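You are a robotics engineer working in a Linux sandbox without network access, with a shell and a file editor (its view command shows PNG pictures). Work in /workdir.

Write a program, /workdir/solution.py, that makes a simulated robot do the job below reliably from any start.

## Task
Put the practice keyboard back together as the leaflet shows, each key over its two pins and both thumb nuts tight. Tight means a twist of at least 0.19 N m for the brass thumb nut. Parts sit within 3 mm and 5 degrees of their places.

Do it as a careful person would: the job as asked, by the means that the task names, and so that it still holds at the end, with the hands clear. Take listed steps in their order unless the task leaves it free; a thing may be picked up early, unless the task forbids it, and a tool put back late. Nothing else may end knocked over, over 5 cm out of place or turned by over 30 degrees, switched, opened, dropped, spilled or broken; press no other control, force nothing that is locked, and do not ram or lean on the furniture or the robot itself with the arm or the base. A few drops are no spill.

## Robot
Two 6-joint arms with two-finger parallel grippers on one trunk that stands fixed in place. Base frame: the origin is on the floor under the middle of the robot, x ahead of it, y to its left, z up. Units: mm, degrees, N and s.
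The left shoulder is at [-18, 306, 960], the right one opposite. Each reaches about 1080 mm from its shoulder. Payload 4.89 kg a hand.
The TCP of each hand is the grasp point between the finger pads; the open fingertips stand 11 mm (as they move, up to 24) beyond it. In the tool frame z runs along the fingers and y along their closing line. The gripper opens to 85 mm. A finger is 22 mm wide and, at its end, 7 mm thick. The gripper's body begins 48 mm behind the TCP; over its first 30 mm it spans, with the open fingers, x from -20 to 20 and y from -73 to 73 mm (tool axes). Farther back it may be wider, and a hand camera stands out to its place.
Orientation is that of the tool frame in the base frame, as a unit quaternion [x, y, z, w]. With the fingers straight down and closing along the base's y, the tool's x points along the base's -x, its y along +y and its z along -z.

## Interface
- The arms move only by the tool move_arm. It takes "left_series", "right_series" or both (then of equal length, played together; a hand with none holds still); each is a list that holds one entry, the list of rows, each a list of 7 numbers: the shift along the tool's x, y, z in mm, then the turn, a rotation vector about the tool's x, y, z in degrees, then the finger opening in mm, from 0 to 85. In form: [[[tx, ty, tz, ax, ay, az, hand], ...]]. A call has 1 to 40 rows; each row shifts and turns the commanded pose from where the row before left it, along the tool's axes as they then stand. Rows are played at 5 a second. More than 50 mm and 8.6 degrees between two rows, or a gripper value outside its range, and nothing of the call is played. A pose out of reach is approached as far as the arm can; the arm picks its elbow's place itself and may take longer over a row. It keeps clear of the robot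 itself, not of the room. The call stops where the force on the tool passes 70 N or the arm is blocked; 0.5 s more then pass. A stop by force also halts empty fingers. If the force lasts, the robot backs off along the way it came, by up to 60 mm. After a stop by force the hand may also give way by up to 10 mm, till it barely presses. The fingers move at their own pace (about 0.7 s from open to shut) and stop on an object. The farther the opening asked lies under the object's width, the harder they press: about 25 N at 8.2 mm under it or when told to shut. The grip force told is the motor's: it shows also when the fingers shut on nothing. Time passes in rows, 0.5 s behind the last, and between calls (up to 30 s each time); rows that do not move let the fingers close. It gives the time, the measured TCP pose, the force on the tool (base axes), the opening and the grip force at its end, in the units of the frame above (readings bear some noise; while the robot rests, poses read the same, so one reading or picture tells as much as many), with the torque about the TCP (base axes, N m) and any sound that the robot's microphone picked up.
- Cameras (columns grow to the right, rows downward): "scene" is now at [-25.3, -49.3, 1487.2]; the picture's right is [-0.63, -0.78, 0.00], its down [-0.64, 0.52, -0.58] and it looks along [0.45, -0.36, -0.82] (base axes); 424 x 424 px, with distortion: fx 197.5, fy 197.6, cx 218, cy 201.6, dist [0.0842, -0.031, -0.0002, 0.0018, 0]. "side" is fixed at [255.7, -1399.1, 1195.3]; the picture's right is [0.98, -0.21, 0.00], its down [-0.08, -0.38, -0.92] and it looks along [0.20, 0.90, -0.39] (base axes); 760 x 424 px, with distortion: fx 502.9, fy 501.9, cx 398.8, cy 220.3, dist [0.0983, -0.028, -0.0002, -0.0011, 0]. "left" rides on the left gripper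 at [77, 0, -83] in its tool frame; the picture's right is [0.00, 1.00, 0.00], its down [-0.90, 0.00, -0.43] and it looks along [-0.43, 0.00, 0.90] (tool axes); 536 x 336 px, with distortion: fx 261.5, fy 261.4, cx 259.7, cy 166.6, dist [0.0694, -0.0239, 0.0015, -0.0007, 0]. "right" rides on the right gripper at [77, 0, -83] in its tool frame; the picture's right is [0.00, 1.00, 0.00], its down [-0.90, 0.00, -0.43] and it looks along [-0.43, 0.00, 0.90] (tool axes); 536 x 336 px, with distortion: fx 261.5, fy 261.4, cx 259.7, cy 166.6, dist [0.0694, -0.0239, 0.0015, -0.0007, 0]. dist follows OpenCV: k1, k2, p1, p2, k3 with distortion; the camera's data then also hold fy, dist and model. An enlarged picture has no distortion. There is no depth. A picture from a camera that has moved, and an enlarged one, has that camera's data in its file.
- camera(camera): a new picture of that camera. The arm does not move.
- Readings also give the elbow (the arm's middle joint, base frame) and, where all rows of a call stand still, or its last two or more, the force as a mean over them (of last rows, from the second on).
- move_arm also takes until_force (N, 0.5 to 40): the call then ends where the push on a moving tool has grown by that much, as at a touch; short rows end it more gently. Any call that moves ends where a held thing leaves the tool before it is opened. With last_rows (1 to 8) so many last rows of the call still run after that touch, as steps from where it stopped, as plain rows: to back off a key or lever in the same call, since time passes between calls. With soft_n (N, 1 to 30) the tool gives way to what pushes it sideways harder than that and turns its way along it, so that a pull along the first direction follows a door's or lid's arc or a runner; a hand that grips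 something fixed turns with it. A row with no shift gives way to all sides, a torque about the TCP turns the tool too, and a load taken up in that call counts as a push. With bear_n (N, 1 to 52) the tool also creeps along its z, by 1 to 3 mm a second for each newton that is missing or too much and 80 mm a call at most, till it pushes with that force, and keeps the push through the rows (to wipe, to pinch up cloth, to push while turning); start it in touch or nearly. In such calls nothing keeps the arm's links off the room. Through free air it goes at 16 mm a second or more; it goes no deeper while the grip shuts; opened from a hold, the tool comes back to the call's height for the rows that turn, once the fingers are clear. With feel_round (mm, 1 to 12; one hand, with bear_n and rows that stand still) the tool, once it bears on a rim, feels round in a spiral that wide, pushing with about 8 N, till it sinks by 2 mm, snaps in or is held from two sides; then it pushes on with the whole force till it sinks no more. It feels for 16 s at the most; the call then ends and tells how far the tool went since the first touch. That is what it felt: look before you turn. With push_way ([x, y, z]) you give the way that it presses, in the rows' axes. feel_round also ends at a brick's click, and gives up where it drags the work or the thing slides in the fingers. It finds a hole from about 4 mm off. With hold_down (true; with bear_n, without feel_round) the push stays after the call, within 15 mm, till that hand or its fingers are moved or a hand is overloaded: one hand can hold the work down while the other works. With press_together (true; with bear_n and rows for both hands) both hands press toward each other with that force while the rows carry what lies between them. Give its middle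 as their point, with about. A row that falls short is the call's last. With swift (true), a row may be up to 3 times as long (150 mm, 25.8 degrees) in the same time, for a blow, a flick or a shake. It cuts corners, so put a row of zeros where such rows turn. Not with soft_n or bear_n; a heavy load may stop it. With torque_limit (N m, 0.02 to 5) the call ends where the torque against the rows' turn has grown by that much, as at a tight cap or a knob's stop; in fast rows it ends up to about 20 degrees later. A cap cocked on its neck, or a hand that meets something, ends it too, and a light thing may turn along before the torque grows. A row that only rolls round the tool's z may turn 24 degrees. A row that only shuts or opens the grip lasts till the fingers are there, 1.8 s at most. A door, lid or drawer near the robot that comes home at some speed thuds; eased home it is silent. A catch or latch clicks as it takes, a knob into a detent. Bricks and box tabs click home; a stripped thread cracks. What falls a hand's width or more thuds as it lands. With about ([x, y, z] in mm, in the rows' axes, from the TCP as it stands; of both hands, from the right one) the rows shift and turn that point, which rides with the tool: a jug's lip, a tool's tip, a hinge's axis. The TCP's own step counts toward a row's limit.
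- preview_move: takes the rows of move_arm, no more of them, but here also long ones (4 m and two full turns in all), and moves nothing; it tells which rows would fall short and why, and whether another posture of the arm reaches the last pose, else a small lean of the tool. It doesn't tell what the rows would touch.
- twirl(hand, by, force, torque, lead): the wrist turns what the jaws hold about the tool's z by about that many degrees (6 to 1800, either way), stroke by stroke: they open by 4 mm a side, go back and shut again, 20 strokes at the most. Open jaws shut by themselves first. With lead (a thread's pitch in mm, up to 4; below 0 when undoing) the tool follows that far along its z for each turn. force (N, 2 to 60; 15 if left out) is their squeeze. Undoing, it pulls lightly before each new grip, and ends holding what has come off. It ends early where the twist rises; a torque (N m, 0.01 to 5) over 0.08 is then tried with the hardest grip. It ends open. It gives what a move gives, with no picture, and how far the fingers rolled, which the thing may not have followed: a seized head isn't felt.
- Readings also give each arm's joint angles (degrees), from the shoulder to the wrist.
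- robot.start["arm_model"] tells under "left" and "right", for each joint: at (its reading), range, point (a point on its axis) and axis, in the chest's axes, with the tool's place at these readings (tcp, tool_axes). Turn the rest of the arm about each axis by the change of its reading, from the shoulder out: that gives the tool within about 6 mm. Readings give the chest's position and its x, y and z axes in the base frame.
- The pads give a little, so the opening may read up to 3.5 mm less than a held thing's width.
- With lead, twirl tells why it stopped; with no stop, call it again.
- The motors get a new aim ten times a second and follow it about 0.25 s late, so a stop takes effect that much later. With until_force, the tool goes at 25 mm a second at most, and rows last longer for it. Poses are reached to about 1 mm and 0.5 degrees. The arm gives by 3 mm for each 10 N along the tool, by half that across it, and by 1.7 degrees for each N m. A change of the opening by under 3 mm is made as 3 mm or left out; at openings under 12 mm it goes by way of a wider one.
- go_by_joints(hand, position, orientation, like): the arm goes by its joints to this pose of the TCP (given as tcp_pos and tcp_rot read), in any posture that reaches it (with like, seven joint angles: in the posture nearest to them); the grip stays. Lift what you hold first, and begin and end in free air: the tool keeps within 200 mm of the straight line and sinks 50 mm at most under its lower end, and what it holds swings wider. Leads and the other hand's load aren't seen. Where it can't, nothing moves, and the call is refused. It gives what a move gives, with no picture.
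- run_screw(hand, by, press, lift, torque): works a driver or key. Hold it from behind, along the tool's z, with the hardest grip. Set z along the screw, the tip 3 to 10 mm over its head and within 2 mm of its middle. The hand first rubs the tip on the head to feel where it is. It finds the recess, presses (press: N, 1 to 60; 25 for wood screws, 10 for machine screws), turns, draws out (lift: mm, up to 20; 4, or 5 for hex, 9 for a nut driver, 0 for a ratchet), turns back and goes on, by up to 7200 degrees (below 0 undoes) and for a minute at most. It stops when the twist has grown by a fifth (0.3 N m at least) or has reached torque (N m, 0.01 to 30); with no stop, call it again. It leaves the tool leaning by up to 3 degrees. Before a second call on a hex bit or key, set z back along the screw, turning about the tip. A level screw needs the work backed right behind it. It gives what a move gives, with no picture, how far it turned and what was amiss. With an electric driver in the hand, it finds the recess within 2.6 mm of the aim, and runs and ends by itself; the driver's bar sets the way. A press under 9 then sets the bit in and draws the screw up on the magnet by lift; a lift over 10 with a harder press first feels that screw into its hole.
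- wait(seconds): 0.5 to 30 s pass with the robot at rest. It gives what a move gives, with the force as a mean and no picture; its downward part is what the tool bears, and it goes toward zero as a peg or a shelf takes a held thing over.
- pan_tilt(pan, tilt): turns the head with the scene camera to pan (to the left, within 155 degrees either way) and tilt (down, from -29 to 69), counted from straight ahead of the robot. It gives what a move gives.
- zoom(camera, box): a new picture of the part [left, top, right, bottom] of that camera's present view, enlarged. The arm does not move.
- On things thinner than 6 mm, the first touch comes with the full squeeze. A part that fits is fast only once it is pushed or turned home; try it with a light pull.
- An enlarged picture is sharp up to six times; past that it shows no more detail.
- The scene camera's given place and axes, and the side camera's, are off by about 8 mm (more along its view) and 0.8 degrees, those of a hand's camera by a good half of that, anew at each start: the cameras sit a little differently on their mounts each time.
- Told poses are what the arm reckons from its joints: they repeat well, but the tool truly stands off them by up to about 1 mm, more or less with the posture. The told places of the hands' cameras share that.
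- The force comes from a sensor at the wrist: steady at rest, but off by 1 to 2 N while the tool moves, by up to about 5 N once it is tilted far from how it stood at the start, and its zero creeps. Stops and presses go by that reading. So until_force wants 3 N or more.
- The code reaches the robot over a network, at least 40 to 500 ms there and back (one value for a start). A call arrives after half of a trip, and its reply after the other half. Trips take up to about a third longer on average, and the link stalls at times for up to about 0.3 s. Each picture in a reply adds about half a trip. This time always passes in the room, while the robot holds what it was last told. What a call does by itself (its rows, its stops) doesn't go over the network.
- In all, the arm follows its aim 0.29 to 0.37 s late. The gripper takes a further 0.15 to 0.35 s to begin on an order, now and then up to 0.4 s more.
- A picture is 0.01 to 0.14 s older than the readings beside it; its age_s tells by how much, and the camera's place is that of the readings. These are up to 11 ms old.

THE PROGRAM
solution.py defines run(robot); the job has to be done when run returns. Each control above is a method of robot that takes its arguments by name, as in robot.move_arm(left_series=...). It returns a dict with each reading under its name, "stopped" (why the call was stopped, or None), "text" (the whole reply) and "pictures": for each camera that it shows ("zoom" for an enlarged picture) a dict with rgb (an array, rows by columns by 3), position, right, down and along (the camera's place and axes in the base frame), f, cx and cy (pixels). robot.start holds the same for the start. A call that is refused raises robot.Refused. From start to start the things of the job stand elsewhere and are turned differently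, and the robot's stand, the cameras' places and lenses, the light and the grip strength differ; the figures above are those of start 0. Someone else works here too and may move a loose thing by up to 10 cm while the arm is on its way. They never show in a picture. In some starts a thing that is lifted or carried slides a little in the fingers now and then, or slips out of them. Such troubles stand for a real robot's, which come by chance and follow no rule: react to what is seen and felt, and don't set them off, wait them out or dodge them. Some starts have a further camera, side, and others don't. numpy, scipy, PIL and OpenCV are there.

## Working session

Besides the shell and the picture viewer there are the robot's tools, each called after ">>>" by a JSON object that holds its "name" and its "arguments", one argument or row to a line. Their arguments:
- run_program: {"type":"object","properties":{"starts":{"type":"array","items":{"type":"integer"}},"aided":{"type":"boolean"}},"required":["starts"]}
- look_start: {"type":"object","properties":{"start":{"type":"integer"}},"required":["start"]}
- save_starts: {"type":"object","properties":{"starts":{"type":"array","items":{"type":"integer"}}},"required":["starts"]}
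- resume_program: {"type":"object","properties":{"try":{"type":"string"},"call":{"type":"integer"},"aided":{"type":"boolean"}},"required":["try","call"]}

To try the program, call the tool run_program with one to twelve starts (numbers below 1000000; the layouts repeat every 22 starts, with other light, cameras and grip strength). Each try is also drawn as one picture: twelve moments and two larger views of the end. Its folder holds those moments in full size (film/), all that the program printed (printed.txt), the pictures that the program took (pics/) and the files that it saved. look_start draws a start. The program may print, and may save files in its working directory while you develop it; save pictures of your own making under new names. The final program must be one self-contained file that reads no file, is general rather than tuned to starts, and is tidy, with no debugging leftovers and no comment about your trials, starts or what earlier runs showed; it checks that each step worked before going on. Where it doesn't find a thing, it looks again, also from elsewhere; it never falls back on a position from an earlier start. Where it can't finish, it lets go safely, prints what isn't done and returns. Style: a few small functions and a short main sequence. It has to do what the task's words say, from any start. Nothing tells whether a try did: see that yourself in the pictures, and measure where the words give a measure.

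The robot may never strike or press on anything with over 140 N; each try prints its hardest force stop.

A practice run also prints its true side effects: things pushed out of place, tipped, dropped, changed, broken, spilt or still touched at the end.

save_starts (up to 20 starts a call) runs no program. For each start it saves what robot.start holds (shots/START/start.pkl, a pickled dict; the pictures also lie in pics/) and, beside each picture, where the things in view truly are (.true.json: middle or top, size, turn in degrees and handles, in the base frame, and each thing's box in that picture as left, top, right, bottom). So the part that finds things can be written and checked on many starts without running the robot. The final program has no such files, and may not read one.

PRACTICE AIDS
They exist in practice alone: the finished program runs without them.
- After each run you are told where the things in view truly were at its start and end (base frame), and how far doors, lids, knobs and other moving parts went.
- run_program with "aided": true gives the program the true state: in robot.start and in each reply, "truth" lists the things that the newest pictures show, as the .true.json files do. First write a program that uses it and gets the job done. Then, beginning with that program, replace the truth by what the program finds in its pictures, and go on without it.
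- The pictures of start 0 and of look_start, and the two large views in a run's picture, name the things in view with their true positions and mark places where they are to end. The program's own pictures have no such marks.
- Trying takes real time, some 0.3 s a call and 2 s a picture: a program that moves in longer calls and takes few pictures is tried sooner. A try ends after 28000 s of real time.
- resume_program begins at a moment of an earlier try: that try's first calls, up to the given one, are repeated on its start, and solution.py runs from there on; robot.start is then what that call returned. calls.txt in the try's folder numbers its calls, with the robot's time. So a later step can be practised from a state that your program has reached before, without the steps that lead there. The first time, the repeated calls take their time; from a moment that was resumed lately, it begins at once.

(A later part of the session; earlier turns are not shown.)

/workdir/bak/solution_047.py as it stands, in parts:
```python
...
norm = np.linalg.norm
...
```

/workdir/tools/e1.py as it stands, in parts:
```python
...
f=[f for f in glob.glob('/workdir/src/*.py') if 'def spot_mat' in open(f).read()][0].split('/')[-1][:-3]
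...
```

>>> {"name": "run_program", "arguments": {
  "starts": [190,191,192,193,194,195,196,197,198,199,200,207]
}}

```text
start 190: the program ran to its end; ended at 1710 s after 1010 calls; force stops 0; side effects: none; picture: runs/047_start190/film.png
truly, at the start (base frame, mm): key frame middle [662.0, -11.0, 798.0], turned 35.0 degrees; red dot key middle [423.0, 129.0, 769.0], turned -45.0 degrees; black key middle [706.0, -151.0, 775.0], turned 139.0 degrees; orange dot key middle [597.0, 223.0, 769.0], turned -45.0 degrees; black key middle [780.0, -229.0, 775.0], turned 92.0 degrees; yellow dot key middle [288.0, 233.0, 761.0], turned -168.0 degrees; green dot key middle [502.0, 49.0, 769.0], turned -45.0 degrees; black key middle [817.0, -281.0, 775.0], turned -45.0 degrees; teal dot key middle [557.0, 263.0, 769.0], turned -45.0 degrees; black key middle [850.0, -315.0, 775.0], turned -45.0 degrees; blue dot key middle [383.0, 168.0, 769.0], turned -45.0 degrees; black key middle [884.0, -349.0, 775.0], turned -45.0 degrees; purple dot key middle [636.0, 184.0, 769.0], turned -45.0 degrees; wide red dot key middle [462.0, 89.0, 769.0], turned -45.0 degrees; contact strip middle [974.0, -279.0, 764.0], turned 124.0 degrees; cheek block middle [518.0, 303.0, 776.0], turned -45.0 degrees
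truly, at the end (base frame, mm): key frame middle [661.0, -10.0, 798.0], turned 35.0 degrees; red dot key middle [593.0, -56.0, 799.0], turned 35.0 degrees; black key middle [587.0, -32.0, 805.0], turned 35.0 degrees; orange dot key middle [612.0, -43.0, 799.0], turned 35.0 degrees; black key middle [666.0, 24.0, 805.0], turned 35.0 degrees; yellow dot key middle [631.0, -29.0, 799.0], turned 36.0 degrees; green dot key middle [650.0, -15.0, 799.0], turned 35.0 degrees; black key middle [688.0, 39.0, 805.0], turned 35.0 degrees; teal dot key middle [669.0, -2.0, 799.0], turned 35.0 degrees; black key middle [610.0, -15.0, 805.0], turned 35.0 degrees; blue dot key middle [689.0, 12.0, 799.0], turned 35.0 degrees; black key middle [644.0, 8.0, 805.0], turned 35.0 degrees; purple dot key middle [708.0, 25.0, 799.0], turned 35.0 degrees; wide red dot key middle [728.0, 39.0, 799.0], turned 36.0 degrees; contact strip middle [652.0, 2.0, 782.0], turned -145.0 degrees; cheek block middle [747.0, 53.0, 794.0], turned 35.0 degrees
A thumb nut took a twist of 0.33 N m.
A thumb nut took a twist of 0.40 N m.
The keyboard is together and both thumb nuts are tight.

start 191: the program ran to its end; ended at 1900 s after 1092 calls; force stops 0; side effects: none; picture: runs/047_start191/film.png
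truly, at the start (base frame, mm): key frame middle [676.0, 11.0, 798.0], turned 142.0 degrees; red dot key middle [423.0, 199.0, 769.0], turned -45.0 degrees; black key middle [749.0, -142.0, 775.0], turned -45.0 degrees; orange dot key middle [597.0, 294.0, 769.0], turned -45.0 degrees; black key middle [773.0, -171.0, 775.0], turned 129.0 degrees; yellow dot key middle [325.0, 262.0, 769.0], turned 131.0 degrees; green dot key middle [527.0, -29.0, 769.0], turned -136.0 degrees; black key middle [817.0, -210.0, 775.0], turned -45.0 degrees; teal dot key middle [557.0, 334.0, 769.0], turned -45.0 degrees; black key middle [850.0, -244.0, 775.0], turned -45.0 degrees; blue dot key middle [383.0, 239.0, 769.0], turned -45.0 degrees; black key middle [893.0, -320.0, 775.0], turned 162.0 degrees; purple dot key middle [636.0, 255.0, 769.0], turned -45.0 degrees; wide red dot key middle [462.0, 160.0, 769.0], turned -45.0 degrees; contact strip middle [912.0, -134.0, 764.0], turned -45.0 degrees; cheek block middle [571.0, 433.0, 776.0], turned 146.0 degrees
truly, at the end (base frame, mm): key frame middle [676.0, 12.0, 798.0], turned 142.0 degrees; red dot key middle [739.0, -41.0, 799.0], turned 142.0 degrees; black key middle [621.0, 23.0, 805.0], turned 142.0 degrees; orange dot key middle [721.0, -26.0, 799.0], turned 142.0 degrees; black key middle [642.0, 7.0, 805.0], turned 142.0 degrees; yellow dot key middle [702.0, -11.0, 799.0], turned 142.0 degrees; green dot key middle [684.0, 3.0, 799.0], turned 142.0 degrees; black key middle [663.0, -10.0, 805.0], turned 142.0 degrees; teal dot key middle [665.0, 18.0, 799.0], turned 142.0 degrees; black key middle [696.0, -36.0, 805.0], turned 142.0 degrees; blue dot key middle [647.0, 32.0, 799.0], turned 142.0 degrees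; black key middle [717.0, -53.0, 805.0], turned 142.0 degrees; purple dot key middle [628.0, 47.0, 799.0], turned 142.0 degrees; wide red dot key middle [610.0, 61.0, 799.0], turned 142.0 degrees; contact strip middle [666.0, 0.0, 782.0], turned -38.0 degrees; cheek block middle [590.0, 75.0, 794.0], turned 142.0 degrees
Mishap: the left arm was stopped in row 5 (left hand): the held thing left the tool; the commanded pose is now the measured one.
Mishap: the left arm was stopped in row 5 (left hand): the held thing left the tool; the commanded pose is now the measured one.
A thumb nut took a twist of 0.40 N m.
A thumb nut took a twist of 0.34 N m.
The keyboard is together and both thumb nuts are tight.

start 192: the program ran to its end; ended at 1751 s after 1261 calls; force stops 0; side effects: none; picture: runs/047_start192/film.png
truly, at the start (base frame, mm): key frame middle [661.0, -121.0, 798.0], turned -78.0 degrees; red dot key middle [423.0, 58.0, 769.0], turned -45.0 degrees; black key middle [749.0, -284.0, 775.0], turned -45.0 degrees; orange dot key middle [597.0, 153.0, 769.0], turned -45.0 degrees; black key middle [783.0, -318.0, 775.0], turned -45.0 degrees; yellow dot key middle [344.0, 137.0, 769.0], turned -45.0 degrees; green dot key middle [481.0, -31.0, 769.0], turned -45.0 degrees; black key middle [817.0, -352.0, 775.0], turned -45.0 degrees; teal dot key middle [620.0, 260.0, 769.0], turned 147.0 degrees; black key middle [850.0, -386.0, 775.0], turned -45.0 degrees; blue dot key middle [295.0, 166.0, 760.0], turned -47.0 degrees; black key middle [884.0, -420.0, 775.0], turned -45.0 degrees; purple dot key middle [636.0, 113.0, 769.0], turned -45.0 degrees; wide red dot key middle [462.0, 18.0, 769.0], turned -45.0 degrees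; contact strip middle [901.0, -287.0, 764.0], turned 140.0 degrees; cheek block middle [518.0, 232.0, 776.0], turned -45.0 degrees
truly, at the end (base frame, mm): key frame middle [661.0, -120.0, 798.0], turned -78.0 degrees; red dot key middle [646.0, -40.0, 799.0], turned -78.0 degrees; black key middle [696.0, -164.0, 805.0], turned -78.0 degrees; orange dot key middle [651.0, -62.0, 799.0], turned -78.0 degrees; black key middle [670.0, -43.0, 805.0], turned -78.0 degrees; yellow dot key middle [656.0, -86.0, 799.0], turned -78.0 degrees; green dot key middle [661.0, -108.0, 799.0], turned -78.0 degrees; black key middle [677.0, -71.0, 805.0], turned -78.0 degrees; teal dot key middle [665.0, -131.0, 799.0], turned -78.0 degrees; black key middle [686.0, -111.0, 805.0], turned -78.0 degrees; blue dot key middle [671.0, -154.0, 799.0], turned -78.0 degrees; black key middle [692.0, -138.0, 805.0], turned -78.0 degrees; purple dot key middle [676.0, -177.0, 799.0], turned -77.0 degrees; wide red dot key middle [680.0, -200.0, 799.0], turned -77.0 degrees; contact strip middle [676.0, -117.0, 782.0], turned -78.0 degrees; cheek block middle [640.0, -16.0, 794.0], turned -78.0 degrees
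Mishap: the left arm was stopped in row 1 (left hand): the held thing left the tool; the commanded pose is now the measured one.
A thumb nut took a twist of 0.28 N m.
A thumb nut took a twist of 0.45 N m.
The keyboard is together and both thumb nuts are tight.

start 193: the program ran to its end; ended at 1930 s after 1012 calls; force stops 0; side effects: none; picture: runs/047_start193/film.png
truly, at the start (base frame, mm): key frame middle [433.0, -550.0, 798.0], turned -90.0 degrees; red dot key middle [340.0, -258.0, 769.0], turned -90.0 degrees; black key middle [309.0, -731.0, 775.0], turned 88.0 degrees; orange dot key middle [530.0, -314.0, 769.0], turned -90.0 degrees; black key middle [329.0, -778.0, 775.0], turned -90.0 degrees; yellow dot key middle [340.0, -146.0, 769.0], turned -90.0 degrees; green dot key middle [340.0, -370.0, 769.0], turned -90.0 degrees; black key middle [329.0, -826.0, 775.0], turned -90.0 degrees; teal dot key middle [530.0, -258.0, 769.0], turned -90.0 degrees; black key middle [329.0, -874.0, 775.0], turned -90.0 degrees; blue dot key middle [340.0, -202.0, 769.0], turned -90.0 degrees; black key middle [401.0, -1022.0, 756.0], turned 94.0 degrees; purple dot key middle [530.0, -370.0, 769.0], turned -90.0 degrees; wide red dot key middle [340.0, -314.0, 769.0], turned -90.0 degrees; contact strip middle [450.0, -840.0, 764.0], turned -90.0 degrees; cheek block middle [530.0, -202.0, 776.0], turned -90.0 degrees
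truly, at the end (base frame, mm): key frame middle [433.0, -549.0, 798.0], turned -90.0 degrees; red dot key middle [434.0, -467.0, 799.0], turned -89.0 degrees; black key middle [459.0, -476.0, 805.0], turned -89.0 degrees; orange dot key middle [434.0, -490.0, 799.0], turned -90.0 degrees; black key middle [459.0, -545.0, 805.0], turned -90.0 degrees; yellow dot key middle [435.0, -513.0, 799.0], turned -90.0 degrees; green dot key middle [436.0, -537.0, 799.0], turned -90.0 degrees; black key middle [458.0, -504.0, 805.0], turned -89.0 degrees; teal dot key middle [435.0, -561.0, 799.0], turned -90.0 degrees; black key middle [460.0, -572.0, 805.0], turned -90.0 degrees; blue dot key middle [437.0, -584.0, 799.0], turned -90.0 degrees; black key middle [460.0, -599.0, 805.0], turned -89.0 degrees; purple dot key middle [437.0, -607.0, 799.0], turned -90.0 degrees; wide red dot key middle [436.0, -631.0, 799.0], turned -90.0 degrees; contact strip middle [448.0, -548.0, 782.0], turned -90.0 degrees; cheek block middle [436.0, -655.0, 794.0], turned -90.0 degrees
Mishap: the fingers met something on their way to the orange dot key.
A thumb nut took a twist of 0.31 N m.
A thumb nut took a twist of 0.38 N m.
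The keyboard is together and both thumb nuts are tight.

start 194: the program ran to its end; ended at 1654 s after 1169 calls; force stops 0; side effects: none; picture: runs/047_start194/film.png
truly, at the start (base frame, mm): key frame middle [660.0, -38.0, 798.0], turned 105.0 degrees; red dot key middle [423.0, 129.0, 769.0], turned -45.0 degrees; black key middle [749.0, -213.0, 775.0], turned -45.0 degrees; orange dot key middle [597.0, 223.0, 769.0], turned -45.0 degrees; black key middle [783.0, -247.0, 775.0], turned -45.0 degrees; yellow dot key middle [344.0, 208.0, 769.0], turned -45.0 degrees; green dot key middle [502.0, 49.0, 769.0], turned -45.0 degrees; black key middle [817.0, -281.0, 775.0], turned -45.0 degrees; teal dot key middle [557.0, 263.0, 769.0], turned -45.0 degrees; black key middle [850.0, -315.0, 775.0], turned -45.0 degrees; blue dot key middle [383.0, 168.0, 769.0], turned -45.0 degrees; black key middle [933.0, -351.0, 775.0], turned 57.0 degrees; purple dot key middle [636.0, 184.0, 769.0], turned -45.0 degrees; wide red dot key middle [462.0, 89.0, 769.0], turned -45.0 degrees; contact strip middle [912.0, -205.0, 764.0], turned -45.0 degrees; cheek block middle [518.0, 303.0, 776.0], turned -45.0 degrees
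truly, at the end (base frame, mm): key frame middle [660.0, -38.0, 798.0], turned 105.0 degrees; red dot key middle [679.0, -119.0, 799.0], turned 105.0 degrees; black key middle [654.0, -116.0, 805.0], turned 105.0 degrees; orange dot key middle [674.0, -95.0, 799.0], turned 106.0 degrees; black key middle [647.0, -88.0, 805.0], turned 105.0 degrees; yellow dot key middle [667.0, -73.0, 799.0], turned 106.0 degrees; green dot key middle [660.0, -51.0, 799.0], turned 105.0 degrees; black key middle [637.0, -48.0, 805.0], turned 105.0 degrees; teal dot key middle [654.0, -28.0, 799.0], turned 105.0 degrees; black key middle [623.0, 4.0, 805.0], turned 106.0 degrees; blue dot key middle [649.0, -5.0, 799.0], turned 105.0 degrees; black key middle [629.0, -23.0, 805.0], turned 105.0 degrees; purple dot key middle [644.0, 18.0, 799.0], turned 105.0 degrees; wide red dot key middle [637.0, 40.0, 799.0], turned 105.0 degrees; contact strip middle [646.0, -42.0, 782.0], turned 105.0 degrees; cheek block middle [685.0, -141.0, 794.0], turned 105.0 degrees
A thumb nut took a twist of 0.31 N m.
A thumb nut took a twist of 0.35 N m.
The keyboard is together and both thumb nuts are tight.

start 195: the program ran to its end; ended at 1482 s after 916 calls; force stops 0; side effects: none; picture: runs/047_start195/film.png
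truly, at the start (base frame, mm): key frame middle [433.0, -600.0, 798.0], turned -90.0 degrees; red dot key middle [340.0, -308.0, 769.0], turned -90.0 degrees; black key middle [329.0, -780.0, 775.0], turned -90.0 degrees; orange dot key middle [663.0, -357.0, 766.0], turned -80.0 degrees; black key middle [329.0, -828.0, 775.0], turned -90.0 degrees; yellow dot key middle [340.0, -196.0, 769.0], turned -90.0 degrees; green dot key middle [332.0, -243.0, 769.0], turned -90.0 degrees; black key middle [350.0, -892.0, 775.0], turned -87.0 degrees; teal dot key middle [530.0, -308.0, 769.0], turned -90.0 degrees; black key middle [329.0, -924.0, 775.0], turned -90.0 degrees; blue dot key middle [278.0, -554.0, 769.0], turned -11.0 degrees; black key middle [379.0, -1002.0, 775.0], turned 162.0 degrees; purple dot key middle [530.0, -420.0, 769.0], turned -90.0 degrees; wide red dot key middle [340.0, -364.0, 769.0], turned -90.0 degrees; contact strip middle [450.0, -890.0, 764.0], turned -90.0 degrees; cheek block middle [530.0, -252.0, 776.0], turned -90.0 degrees
truly, at the end (base frame, mm): key frame middle [433.0, -598.0, 798.0], turned -90.0 degrees; red dot key middle [434.0, -516.0, 799.0], turned -90.0 degrees; black key middle [459.0, -525.0, 805.0], turned -90.0 degrees; orange dot key middle [435.0, -539.0, 799.0], turned -90.0 degrees; black key middle [459.0, -552.0, 805.0], turned -90.0 degrees; yellow dot key middle [435.0, -562.0, 799.0], turned -89.0 degrees; green dot key middle [435.0, -586.0, 799.0], turned -90.0 degrees; black key middle [458.0, -648.0, 805.0], turned -89.0 degrees; teal dot key middle [435.0, -610.0, 799.0], turned -90.0 degrees; black key middle [459.0, -621.0, 805.0], turned -90.0 degrees; blue dot key middle [435.0, -633.0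, 799.0], turned -90.0 degrees; black key middle [459.0, -594.0, 805.0], turned -90.0 degrees; purple dot key middle [435.0, -656.0, 799.0], turned -90.0 degrees; wide red dot key middle [434.0, -680.0, 799.0], turned -90.0 degrees; contact strip middle [448.0, -598.0, 782.0], turned -90.0 degrees; cheek block middle [435.0, -492.0, 794.0], turned -90.0 degrees
Mishap: the cheek block is no longer where it was.
A thumb nut took a twist of 0.40 N m.
A thumb nut took a twist of 0.33 N m.
The keyboard is together and both thumb nuts are tight.

start 196: the program ran to its end; ended at 1951 s after 1177 calls; force stops 0; side effects: none; picture: runs/047_start196/film.png
truly, at the start (base frame, mm): key frame middle [433.0, -100.0, 798.0], turned -90.0 degrees; red dot key middle [340.0, 192.0, 769.0], turned -90.0 degrees; black key middle [329.0, -280.0, 775.0], turned -90.0 degrees; orange dot key middle [530.0, 136.0, 769.0], turned -90.0 degrees; black key middle [329.0, -328.0, 775.0], turned -90.0 degrees; yellow dot key middle [340.0, 304.0, 769.0], turned -90.0 degrees; green dot key middle [289.0, 7.0, 769.0], turned 2.0 degrees; black key middle [335.0, -386.0, 775.0], turned 85.0 degrees; teal dot key middle [586.0, 358.0, 760.0], turned 92.0 degrees; black key middle [309.0, -435.0, 775.0], turned 80.0 degrees; blue dot key middle [340.0, 248.0, 769.0], turned -90.0 degrees; black key middle [329.0, -472.0, 775.0], turned -90.0 degrees; purple dot key middle [620.0, 89.0, 769.0], turned -87.0 degrees; wide red dot key middle [340.0, 136.0, 769.0], turned -90.0 degrees; contact strip middle [438.0, -347.0, 764.0], turned -76.0 degrees; cheek block middle [530.0, 248.0, 776.0], turned -90.0 degrees
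truly, at the end (base frame, mm): key frame middle [433.0, -100.0, 798.0], turned -90.0 degrees; red dot key middle [436.0, -18.0, 799.0], turned -90.0 degrees; black key middle [459.0, -27.0, 805.0], turned -90.0 degrees; orange dot key middle [435.0, -41.0, 799.0], turned -90.0 degrees; black key middle [458.0, -55.0, 805.0], turned -90.0 degrees; yellow dot key middle [435.0, -64.0, 799.0], turned -90.0 degrees; green dot key middle [435.0, -88.0, 799.0], turned -90.0 degrees; black key middle [459.0, -96.0, 805.0], turned -90.0 degrees; teal dot key middle [435.0, -111.0, 799.0], turned -90.0 degrees; black key middle [458.0, -123.0, 805.0], turned -90.0 degrees; blue dot key middle [435.0, -134.0, 799.0], turned -90.0 degrees; black key middle [459.0, -150.0, 805.0], turned -90.0 degrees; purple dot key middle [435.0, -158.0, 799.0], turned -90.0 degrees; wide red dot key middle [434.0, -182.0, 799.0], turned -90.0 degrees; contact strip middle [448.0, -100.0, 782.0], turned 90.0 degrees; cheek block middle [436.0, 5.0, 794.0], turned -90.0 degrees
Mishap: the left arm fell short of its goal.
Mishap: the left arm fell short of its goal.
Mishap: the left arm fell short of its goal.
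Mishap: the fingers met something on their way to the cheek block.
A thumb nut took a twist of 0.33 N m.
A thumb nut took a twist of 0.35 N m.
The keyboard is together and both thumb nuts are tight.

start 197: the program ran to its end; ended at 1773 s after 1152 calls; force stops 0; side effects: none; picture: runs/047_start197/film.png
truly, at the start (base frame, mm): key frame middle [677.0, -243.0, 798.0], turned -42.0 degrees; red dot key middle [458.0, -48.0, 769.0], turned -45.0 degrees; black key middle [885.0, -254.0, 775.0], turned -132.0 degrees; orange dot key middle [632.0, 47.0, 769.0], turned -45.0 degrees; black key middle [818.0, -424.0, 775.0], turned -45.0 degrees; yellow dot key middle [379.0, 31.0, 769.0], turned -45.0 degrees; green dot key middle [537.0, -127.0, 769.0], turned -45.0 degrees; black key middle [852.0, -458.0, 775.0], turned -45.0 degrees; teal dot key middle [704.0, 168.0, 766.0], turned -45.0 degrees; black key middle [886.0, -492.0, 775.0], turned -45.0 degrees; blue dot key middle [419.0, -8.0, 769.0], turned -45.0 degrees; black key middle [920.0, -526.0, 775.0], turned -45.0 degrees; purple dot key middle [672.0, 7.0, 769.0], turned -45.0 degrees; wide red dot key middle [498.0, -88.0, 769.0], turned -45.0 degrees; contact strip middle [948.0, -382.0, 764.0], turned -45.0 degrees; cheek block middle [637.0, 196.0, 775.0], turned 111.0 degrees
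truly, at the end (base frame, mm): key frame middle [677.0, -242.0, 798.0], turned -42.0 degrees; red dot key middle [618.0, -186.0, 799.0], turned -42.0 degrees; black key middle [732.0, -256.0, 805.0], turned -41.0 degrees; orange dot key middle [635.0, -202.0, 799.0], turned -42.0 degrees; black key middle [711.0, -240.0, 805.0], turned -41.0 degrees; yellow dot key middle [653.0, -218.0, 799.0], turned -42.0 degrees; green dot key middle [670.0, -233.0, 799.0], turned -42.0 degrees; black key middle [661.0, -194.0, 805.0], turned -42.0 degrees; teal dot key middle [687.0, -249.0, 799.0], turned -42.0 degrees; black key middle [640.0, -175.0, 805.0], turned -41.0 degrees; blue dot key middle [705.0, -264.0, 799.0], turned -41.0 degrees; black key middle [691.0, -222.0, 805.0], turned -42.0 degrees; purple dot key middle [723.0, -280.0, 799.0], turned -42.0 degrees; wide red dot key middle [739.0, -297.0, 799.0], turned -42.0 degrees; contact strip middle [687.0, -232.0, 782.0], turned -42.0 degrees; cheek block middle [757.0, -312.0, 794.0], turned -42.0 degrees
Mishap: the right arm was stopped in row 4 (right hand): the held thing left the tool; the commanded pose is now the measured one.
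A thumb nut took a twist of 0.42 N m.
A thumb nut took a twist of 0.42 N m.
The keyboard is together and both thumb nuts are tight.

start 198: the program ran to its end; ended at 1391 s after 876 calls; force stops 0; side effects: none; picture: runs/047_start198/film.png
truly, at the start (base frame, mm): key frame middle [479.0, -527.0, 798.0], turned -90.0 degrees; red dot key middle [386.0, -235.0, 769.0], turned -90.0 degrees; black key middle [374.0, -707.0, 775.0], turned -90.0 degrees; orange dot key middle [661.0, -280.0, 769.0], turned 85.0 degrees; black key middle [374.0, -755.0, 775.0], turned -90.0 degrees; yellow dot key middle [387.0, -123.0, 769.0], turned -90.0 degrees; green dot key middle [333.0, -406.0, 769.0], turned -175.0 degrees; black key middle [374.0, -803.0, 775.0], turned -90.0 degrees; teal dot key middle [576.0, -236.0, 769.0], turned -90.0 degrees; black key middle [374.0, -851.0, 775.0], turned -90.0 degrees; blue dot key middle [386.0, -179.0, 769.0], turned -90.0 degrees; black key middle [374.0, -899.0, 775.0], turned -90.0 degrees; purple dot key middle [576.0, -348.0, 769.0], turned -90.0 degrees; wide red dot key middle [386.0, -291.0, 769.0], turned -90.0 degrees; contact strip middle [482.0, -876.0, 764.0], turned 100.0 degrees; cheek block middle [576.0, -180.0, 776.0], turned -90.0 degrees
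truly, at the end (base frame, mm): key frame middle [480.0, -527.0, 798.0], turned -90.0 degrees; red dot key middle [481.0, -445.0, 799.0], turned -90.0 degrees; black key middle [505.0, -455.0, 805.0], turned -90.0 degrees; orange dot key middle [481.0, -469.0, 799.0], turned -90.0 degrees; black key middle [505.0, -524.0, 805.0], turned -90.0 degrees; yellow dot key middle [482.0, -492.0, 799.0], turned -90.0 degrees; green dot key middle [482.0, -515.0, 799.0], turned -90.0 degrees; black key middle [506.0, -483.0, 805.0], turned -90.0 degrees; teal dot key middle [482.0, -538.0, 799.0], turned -90.0 degrees; black key middle [505.0, -550.0, 805.0], turned -89.0 degrees; blue dot key middle [482.0, -562.0, 799.0], turned -90.0 degrees; black key middle [505.0, -577.0, 805.0], turned -90.0 degrees; purple dot key middle [481.0, -586.0, 799.0], turned -90.0 degrees; wide red dot key middle [481.0, -610.0, 799.0], turned -90.0 degrees; contact strip middle [494.0, -528.0, 782.0], turned 90.0 degrees; cheek block middle [481.0, -633.0, 794.0], turned -90.0 degrees
Mishap: the fingers missed the blue dot key.
A thumb nut took a twist of 0.33 N m.
A thumb nut took a twist of 0.31 N m.
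The keyboard is together and both thumb nuts are tight.

start 199: the program ran to its end; ended at 1793 s after 1135 calls; force stops 0; side effects: none; picture: runs/047_start199/film.png
truly, at the start (base frame, mm): key frame middle [677.0, -75.0, 798.0], turned 54.0 degrees; red dot key middle [423.0, 129.0, 769.0], turned -45.0 degrees; black key middle [758.0, -225.0, 775.0], turned -42.0 degrees; orange dot key middle [597.0, 223.0, 769.0], turned -45.0 degrees; black key middle [783.0, -247.0, 775.0], turned -45.0 degrees; yellow dot key middle [317.0, 200.0, 769.0], turned 119.0 degrees; green dot key middle [502.0, 49.0, 769.0], turned -45.0 degrees; black key middle [817.0, -281.0, 775.0], turned -45.0 degrees; teal dot key middle [557.0, 263.0, 769.0], turned -45.0 degrees; black key middle [850.0, -315.0, 775.0], turned -45.0 degrees; blue dot key middle [383.0, 168.0, 769.0], turned -45.0 degrees; black key middle [884.0, -349.0, 775.0], turned -45.0 degrees; purple dot key middle [636.0, 184.0, 769.0], turned -45.0 degrees; wide red dot key middle [462.0, 89.0, 769.0], turned -45.0 degrees; contact strip middle [912.0, -205.0, 764.0], turned -45.0 degrees; cheek block middle [570.0, 369.0, 776.0], turned 128.0 degrees
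truly, at the end (base frame, mm): key frame middle [676.0, -74.0, 798.0], turned 54.0 degrees; red dot key middle [626.0, -140.0, 799.0], turned 54.0 degrees; black key middle [685.0, -19.0, 805.0], turned 54.0 degrees; orange dot key middle [640.0, -121.0, 799.0], turned 54.0 degrees; black key middle [669.0, -40.0, 805.0], turned 54.0 degrees; yellow dot key middle [653.0, -102.0, 799.0], turned 54.0 degrees; green dot key middle [666.0, -83.0, 799.0], turned 54.0 degrees; black key middle [613.0, -118.0, 805.0], turned 54.0 degrees; teal dot key middle [680.0, -64.0, 799.0], turned 54.0 degrees; black key middle [653.0, -62.0, 805.0], turned 54.0 degrees; blue dot key middle [694.0, -45.0, 799.0], turned 54.0 degrees; black key middle [629.0, -95.0, 805.0], turned 54.0 degrees; purple dot key middle [709.0, -26.0, 799.0], turned 54.0 degrees; wide red dot key middle [722.0, -7.0, 799.0], turned 54.0 degrees; contact strip middle [664.0, -65.0, 782.0], turned 54.0 degrees; cheek block middle [737.0, 12.0, 794.0], turned 54.0 degrees
Mishap: the left arm was stopped in row 5 (left hand): the held thing left the tool; the commanded pose is now the measured one.
Mishap: the left arm was stopped in row 31 (left hand): the held thing left the tool; the commanded pose is now the measured one.
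Mishap: the right arm was stopped in row 5 (right hand): the held thing left the tool; the commanded pose is now the measured one.
Mishap: the right arm was stopped in row 14 (right hand): the held thing left the tool; the commanded pose is now the measured one.
A thumb nut took a twist of 0.35 N m.
A thumb nut took a twist of 0.41 N m.
The keyboard is together and both thumb nuts are tight.

start 200: the program ran to its end; ended at 1916 s after 1411 calls; force stops 0; side effects: none; picture: runs/047_start200/film.png
truly, at the start (base frame, mm): key frame middle [672.0, -135.0, 798.0], turned -58.0 degrees; red dot key middle [423.0, 58.0, 769.0], turned -45.0 degrees; black key middle [749.0, -284.0, 775.0], turned -45.0 degrees; orange dot key middle [612.0, 176.0, 769.0], turned -41.0 degrees; black key middle [783.0, -318.0, 775.0], turned -45.0 degrees; yellow dot key middle [344.0, 137.0, 769.0], turned -45.0 degrees; green dot key middle [491.0, -50.0, 769.0], turned -35.0 degrees; black key middle [817.0, -352.0, 775.0], turned -45.0 degrees; teal dot key middle [557.0, 192.0, 769.0], turned -45.0 degrees; black key middle [850.0, -386.0, 775.0], turned -45.0 degrees; blue dot key middle [383.0, 98.0, 769.0], turned -45.0 degrees; black key middle [884.0, -420.0, 775.0], turned -45.0 degrees; purple dot key middle [636.0, 113.0, 769.0], turned -45.0 degrees; wide red dot key middle [462.0, 18.0, 769.0], turned -45.0 degrees; contact strip middle [912.0, -276.0, 764.0], turned -45.0 degrees; cheek block middle [518.0, 232.0, 776.0], turned -45.0 degrees
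truly, at the end (base frame, mm): key frame middle [672.0, -134.0, 798.0], turned -58.0 degrees; red dot key middle [631.0, -63.0, 799.0], turned -58.0 degrees; black key middle [655.0, -58.0, 805.0], turned -58.0 degrees; orange dot key middle [643.0, -84.0, 799.0], turned -58.0 degrees; black key middle [692.0, -117.0, 805.0], turned -58.0 degrees; yellow dot key middle [655.0, -103.0, 799.0], turned -58.0 degrees; green dot key middle [668.0, -122.0, 799.0], turned -58.0 degrees; black key middle [670.0, -82.0, 805.0], turned -58.0 degrees; teal dot key middle [680.0, -142.0, 799.0], turned -58.0 degrees; black key middle [706.0, -140.0, 805.0], turned -58.0 degrees; blue dot key middle [692.0, -162.0, 799.0], turned -58.0 degrees; black key middle [720.0, -163.0, 805.0], turned -58.0 degrees; purple dot key middle [704.0, -182.0, 799.0], turned -58.0 degrees; wide red dot key middle [716.0, -203.0, 799.0], turned -58.0 degrees; contact strip middle [684.0, -126.0, 782.0], turned -58.0 degrees; cheek block middle [617.0, -43.0, 794.0], turned -58.0 degrees
Mishap: the orange dot key is no longer where it was.
Mishap: the left arm was stopped in row 6 (left hand): the held thing left the tool; the commanded pose is now the measured one.
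A thumb nut took a twist of 0.41 N m.
A thumb nut took a twist of 0.40 N m.
The keyboard is together and both thumb nuts are tight.

start 207: the program ran to its end; ended at 2314 s after 2041 calls; force stops 0; side effects: none; picture: runs/047_start207/film.png
truly, at the start (base frame, mm): key frame middle [680.0, -147.0, 798.0], turned -50.0 degrees; red dot key middle [494.0, 58.0, 769.0], turned -45.0 degrees; black key middle [819.0, -284.0, 775.0], turned -45.0 degrees; orange dot key middle [668.0, 153.0, 769.0], turned -45.0 degrees; black key middle [853.0, -318.0, 775.0], turned -45.0 degrees; yellow dot key middle [414.0, 137.0, 769.0], turned -45.0 degrees; green dot key middle [573.0, -21.0, 769.0], turned -45.0 degrees; black key middle [884.0, -343.0, 775.0], turned 123.0 degrees; teal dot key middle [384.0, 181.0, 760.0], turned 46.0 degrees; black key middle [921.0, -386.0, 775.0], turned -45.0 degrees; blue dot key middle [454.0, 98.0, 769.0], turned -45.0 degrees; black key middle [996.0, -427.0, 775.0], turned -120.0 degrees; purple dot key middle [707.0, 113.0, 769.0], turned -45.0 degrees; wide red dot key middle [533.0, 18.0, 769.0], turned -45.0 degrees; contact strip middle [1104.0, -208.0, 764.0], turned -50.0 degrees; cheek block middle [588.0, 232.0, 776.0], turned -45.0 degrees
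truly, at the end (base frame, mm): key frame middle [680.0, -146.0, 798.0], turned -49.0 degrees; red dot key middle [628.0, -83.0, 799.0], turned -50.0 degrees; black key middle [651.0, -75.0, 805.0], turned -49.0 degrees; orange dot key middle [643.0, -100.0, 799.0], turned -50.0 degrees; black key middle [732.0, -168.0, 805.0], turned -49.0 degrees; yellow dot key middle [658.0, -118.0, 799.0], turned -49.0 degrees; green dot key middle [673.0, -136.0, 799.0], turned -49.0 degrees; black key middle [714.0, -148.0, 805.0], turned -49.0 degrees; teal dot key middle [689.0, -154.0, 799.0], turned -49.0 degrees; black key middle [697.0, -127.0, 805.0], turned -49.0 degrees; blue dot key middle [704.0, -172.0, 799.0], turned -50.0 degrees; black key middle [670.0, -96.0, 805.0], turned -49.0 degrees; purple dot key middle [719.0, -190.0, 799.0], turned -49.0 degrees; wide red dot key middle [735.0, -207.0, 799.0], turned -49.0 degrees; contact strip middle [692.0, -137.0, 782.0], turned 131.0 degrees; cheek block middle [613.0, -64.0, 794.0], turned -50.0 degrees
A thumb nut took a twist of 0.38 N m.
A thumb nut took a twist of 0.35 N m.
The keyboard is together and both thumb nuts are tight.
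```

```bash
cd /workdir && cat tools/tile.py && python tools/tile.py 047 && ls runs/047_start190 runs/047_start190/film && cat > tools/t90.py <<'E'
import numpy as np
# frame(x,y,yaw); whites in order; blacks; strip; cheek
D={190:((661,-10,35),[(593,-56),(612,-43),(631,-29),(650,-15),(669,-2),(689,12),(708,25),(728,39)],[(587,-32),(666,24),(688,39),(610,-15),(644,8)],(652,2),(747,53)),
191:((676,12,142),[(739,-41),(721,-26),(702,-11),(684,3),(665,18),(647,32),(628,47),(610,61)],[(621,23),(642,7),(663,-10),(696,-36),(717,-53)],(666,0),(590,75)),
192:((661,-120,-78),[(646,-40),(651,-62),(656,-86),(661,-108),(665,-131),(671,-154),(676,-177),(680,-200)],[(696,-164),(670,-43),(677,-71),(686,-111),(692,-138)],(676,-117),(640,-16)),
193:((433,-549,-90),[(434,-467),(434,-490),(435,-513),(436,-537),(435,-561),(437,-584),(437,-607),(436,-631)],[(459,-476),(459,-545),(458,-504),(460,-572),(460,-599)],(448,-548),(436,-655)),
194:((660,-38,105),[(679,-119),(674,-95),(667,-73),(660,-51),(654,-28),(649,-5),(644,18),(637,40)],[(654,-116),(647,-88),(637,-48),(623,4),(629,-23)],(646,-42),(685,-141)),
195:((433,-598,-90),[(434,-516),(435,-539),(435,-562),(435,-586),(435,-610),(435,-633),(435,-656),(434,-680)],[(459,-525),(459,-552),(458,-648),(459,-621),(459,-594)],(448,-598),(435,-492)),
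196:((433,-100,-90),[(436,-18),(435,-41),(435,-64),(435,-88),(435,-111),(435,-134),(435,-158),(434,-182)],[(459,-27),(458,-55),(459,-96),(458,-123),(459,-150)],(448,-100),(436,5)),
197:((677,-242,-42),[(618,-186),(635,-202),(653,-218),(670,-233),(687,-249),(705,-264),(723,-280),(739,-297)],[(732,-256),(711,-240),(661,-194),(640,-175),(691,-222)],(687,-232),(757,-312)),
198:((480,-527,-90),[(481,-445),(481,-469),(482,-492),(482,-515),(482,-538),(482,-562),(481,-586),(481,-610)],[(505,-455),(505,-524),(506,-483),(505,-550),(505,-577)],(494,-528),(481,-633)),
199:((676,-74,54),[(626,-140),(640,-121),(653,-102),(666,-83),(680,-64),(694,-45),(709,-26),(722,-7)],[(685,-19),(669,-40),(613,-118),(653,-62),(629,-95)],(664,-65),(737,12)),
200:((672,-134,-58),[(631,-63),(643,-84),(655,-103),(668,-122),(680,-142),(692,-162),(704,-182),(716,-203)],[(655,-58),(692,-117),(670,-82),(706,-140),(720,-163)],(684,-126),(617,-43)),
207:((680,-146,-49),[(628,-83),(643,-100),(658,-118),(673,-136),(689,-154),(704,-172),(719,-190),(735,-207)],[(651,-75),(732,-168),(714,-148),(697,-127),(670,-96)],(692,-137),(613,-64))}
for k,((x,y,a),w,b,s,c) in D.items():
    a=np.radians(a);R=np.array([[np.cos(a),-np.sin(a)],[np.sin(a),np.cos(a)]]);f=lambda p:(np.array(p,float)-(x,y))@R
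    ew=np.linalg.norm(f(w)-[(-82.25+23.5*i,2) for i in range(8)],axis=1).max()
    B=f(b);B=B[B[:,0].argsort()];eb=np.linalg.norm(B-[(u,25.5) for u in (-72.85,-44.65,-3.36,23.5,50.36)],axis=1).max()
    print(k,round(ew,1),round(eb,1),round(np.linalg.norm(f(s)-(0,15)),1),round(np.hypot(abs(f(c)[0])-106,f(c)[1]-2),1))
E
python tools/t90.py
```

```text
import sys,glob,re,os
from PIL import Image,ImageDraw
run=sys.argv[1]
ds=sorted(glob.glob(f'/workdir/runs/{run}_start*'))
W,H=500,314
im=Image.new('RGB',(W*4,H*((len(ds)+3)//4)))
for k,d in enumerate(ds):
    fs=sorted(glob.glob(d+'/pics/*zoom.png'),key=lambda f:int(re.findall(r'\d+',os.path.basename(f))[0]))
    if not fs: continue
    p=Image.open(fs[-1]).convert('RGB').resize((W,H)); ImageDraw.Draw(p).text((5,5),d[-8:],fill=(255,0,0))
    im.paste(p,(k%4*W,k//4*H))
im.save(f'/workdir/view/tile_{run}.png')
runs/047_start190:
calls.txt
film
film.png
pics
printed.txt
solution.py

runs/047_start190/film:
00_0s.png
01_39s.png
02_99s.png
03_165s.png
04_268s.png
05_377s.png
06_586s.png
07_804s.png
08_991s.png
09_1161s.png
10_1492s.png
11_1710s.png
190 1.0 1.1 0.5 0.6
191 1.0 0.7 0.8 1.4
192 1.0 1.2 0.3 0.9
193 2.1 1.6 1.0 1.0
194 1.6 1.1 0.5 0.5
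195 1.0 1.4 0.0 0.0
196 1.2 0.8 0.0 1.4
197 1.5 1.3 1.1 0.6
198 1.3 1.0 1.4 1.0
199 1.6 0.7 0.2 1.0
200 1.3 0.7 0.7 0.5
207 1.4 1.2 1.1 1.2
```

View /workdir/view/tile_047.png

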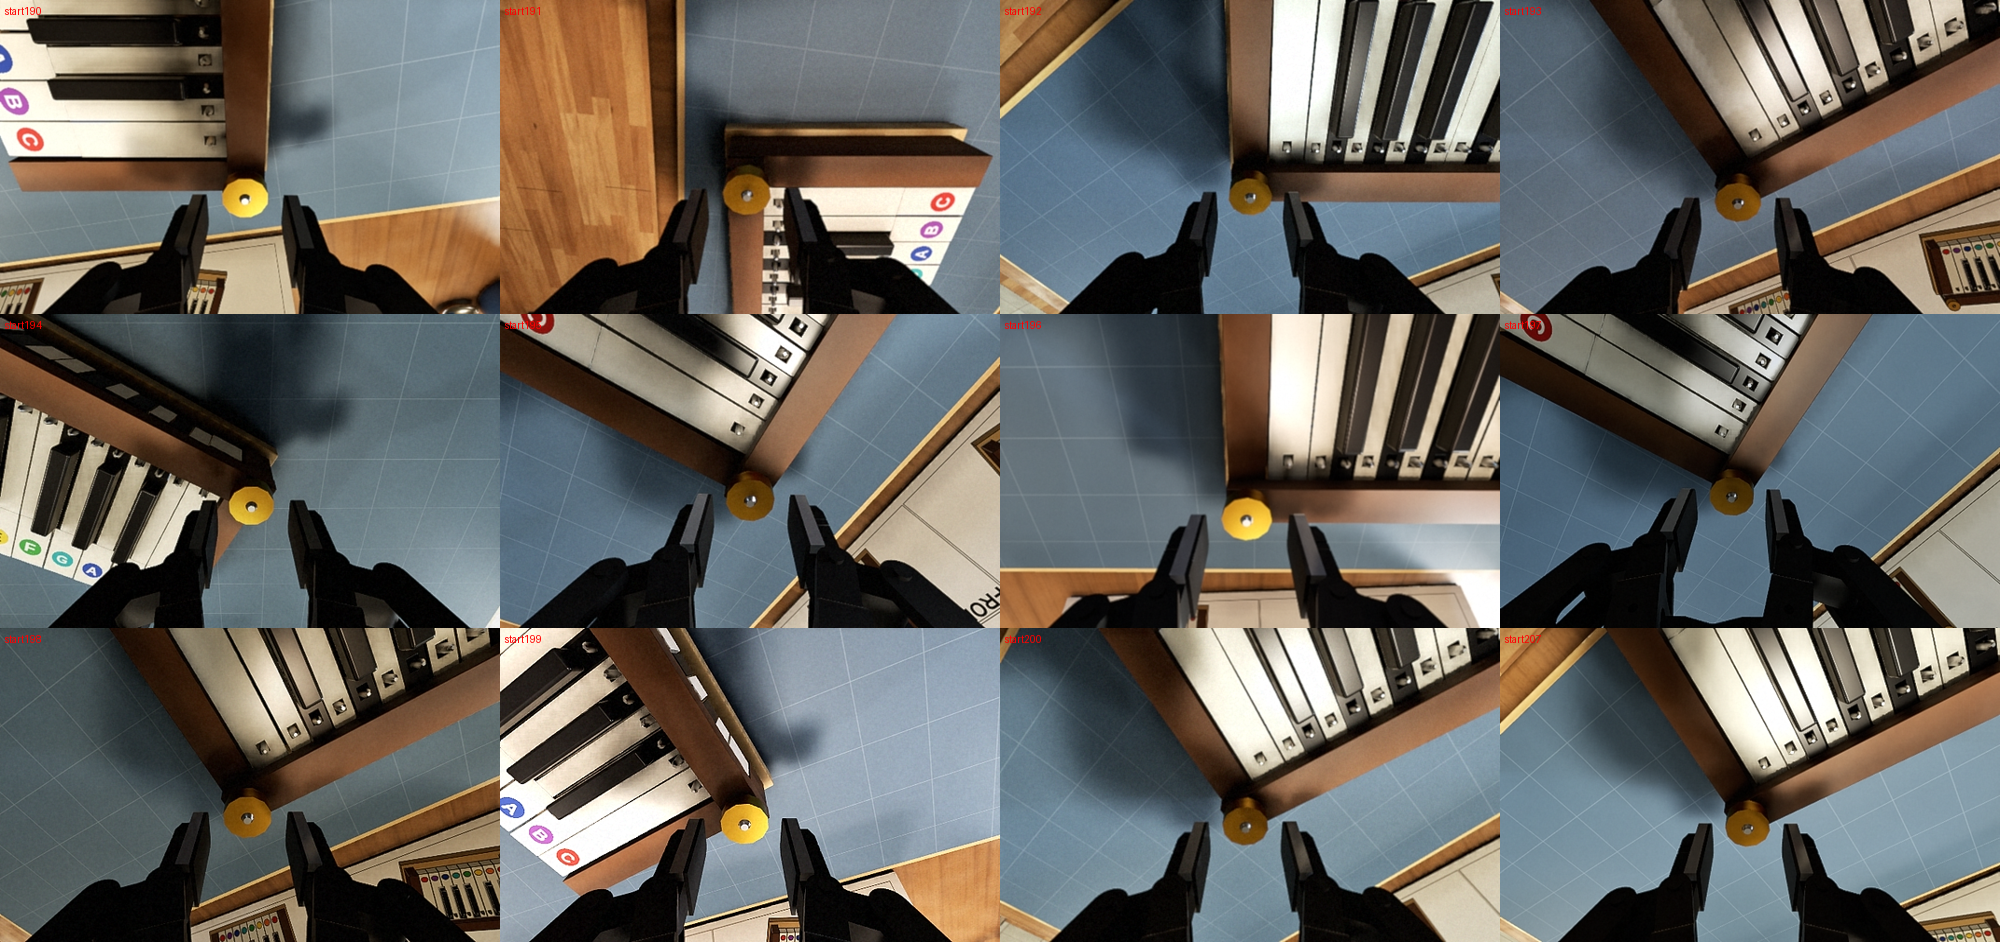

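View /workdir/runs/047_start199/film.png

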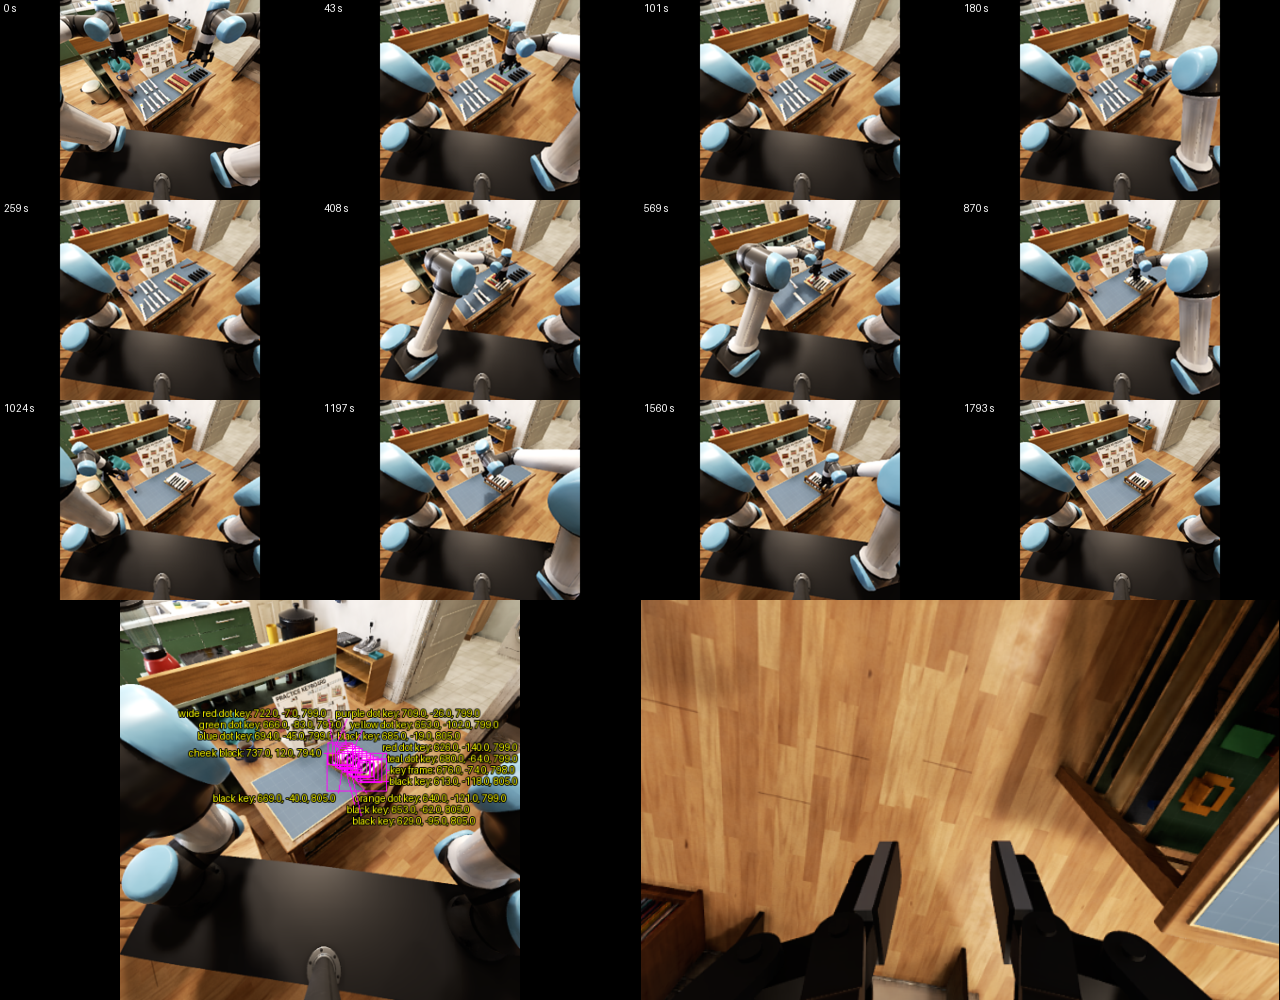

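```bash
cd /workdir && cmp solution.py runs/047_start199/solution.py && echo "solution.py = tested file"; grep -n "open(\|pickle\|LOG\|DEV\|truth" solution.py; grep -n "^import\|^from" solution.py; tail -18 solution.py
```

```text
solution.py = tested file
6:import functools
7:import itertools
8:from collections import Counter, namedtuple
9:from contextlib import suppress
11:import cv2
12:import numpy as np
13:from scipy import ndimage
14:from scipy.optimize import least_squares
15:from scipy.spatial.transform import Rotation
            recover(bench)
    for arm in bench.arms:
        with suppress(Trouble, bench.robot.Refused):
            park(arm)


def run(robot):
    bench, tight = Bench(robot), 0
    try:
        look_over(bench)
        if all(persist(bench, assemble, *step) for step in STEPS):
            tight = sum(persist(bench, tighten, part) for part in bench.seated if part.shape is NUT)
    except (Trouble, robot.Refused) as trouble:
        print(f'Stopped: {trouble}.')
    withdraw(bench)
    left = [f'seating the {shape.name}' for shape, _, _ in STEPS[len(bench.seated):]]
    left += ['tightening a thumb nut'] * (len(THREAD_STARTS) - tight)
    print(f'Not done: {", ".join(left)}.' if left else 'The keyboard is together and both thumb nuts are tight.')
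```

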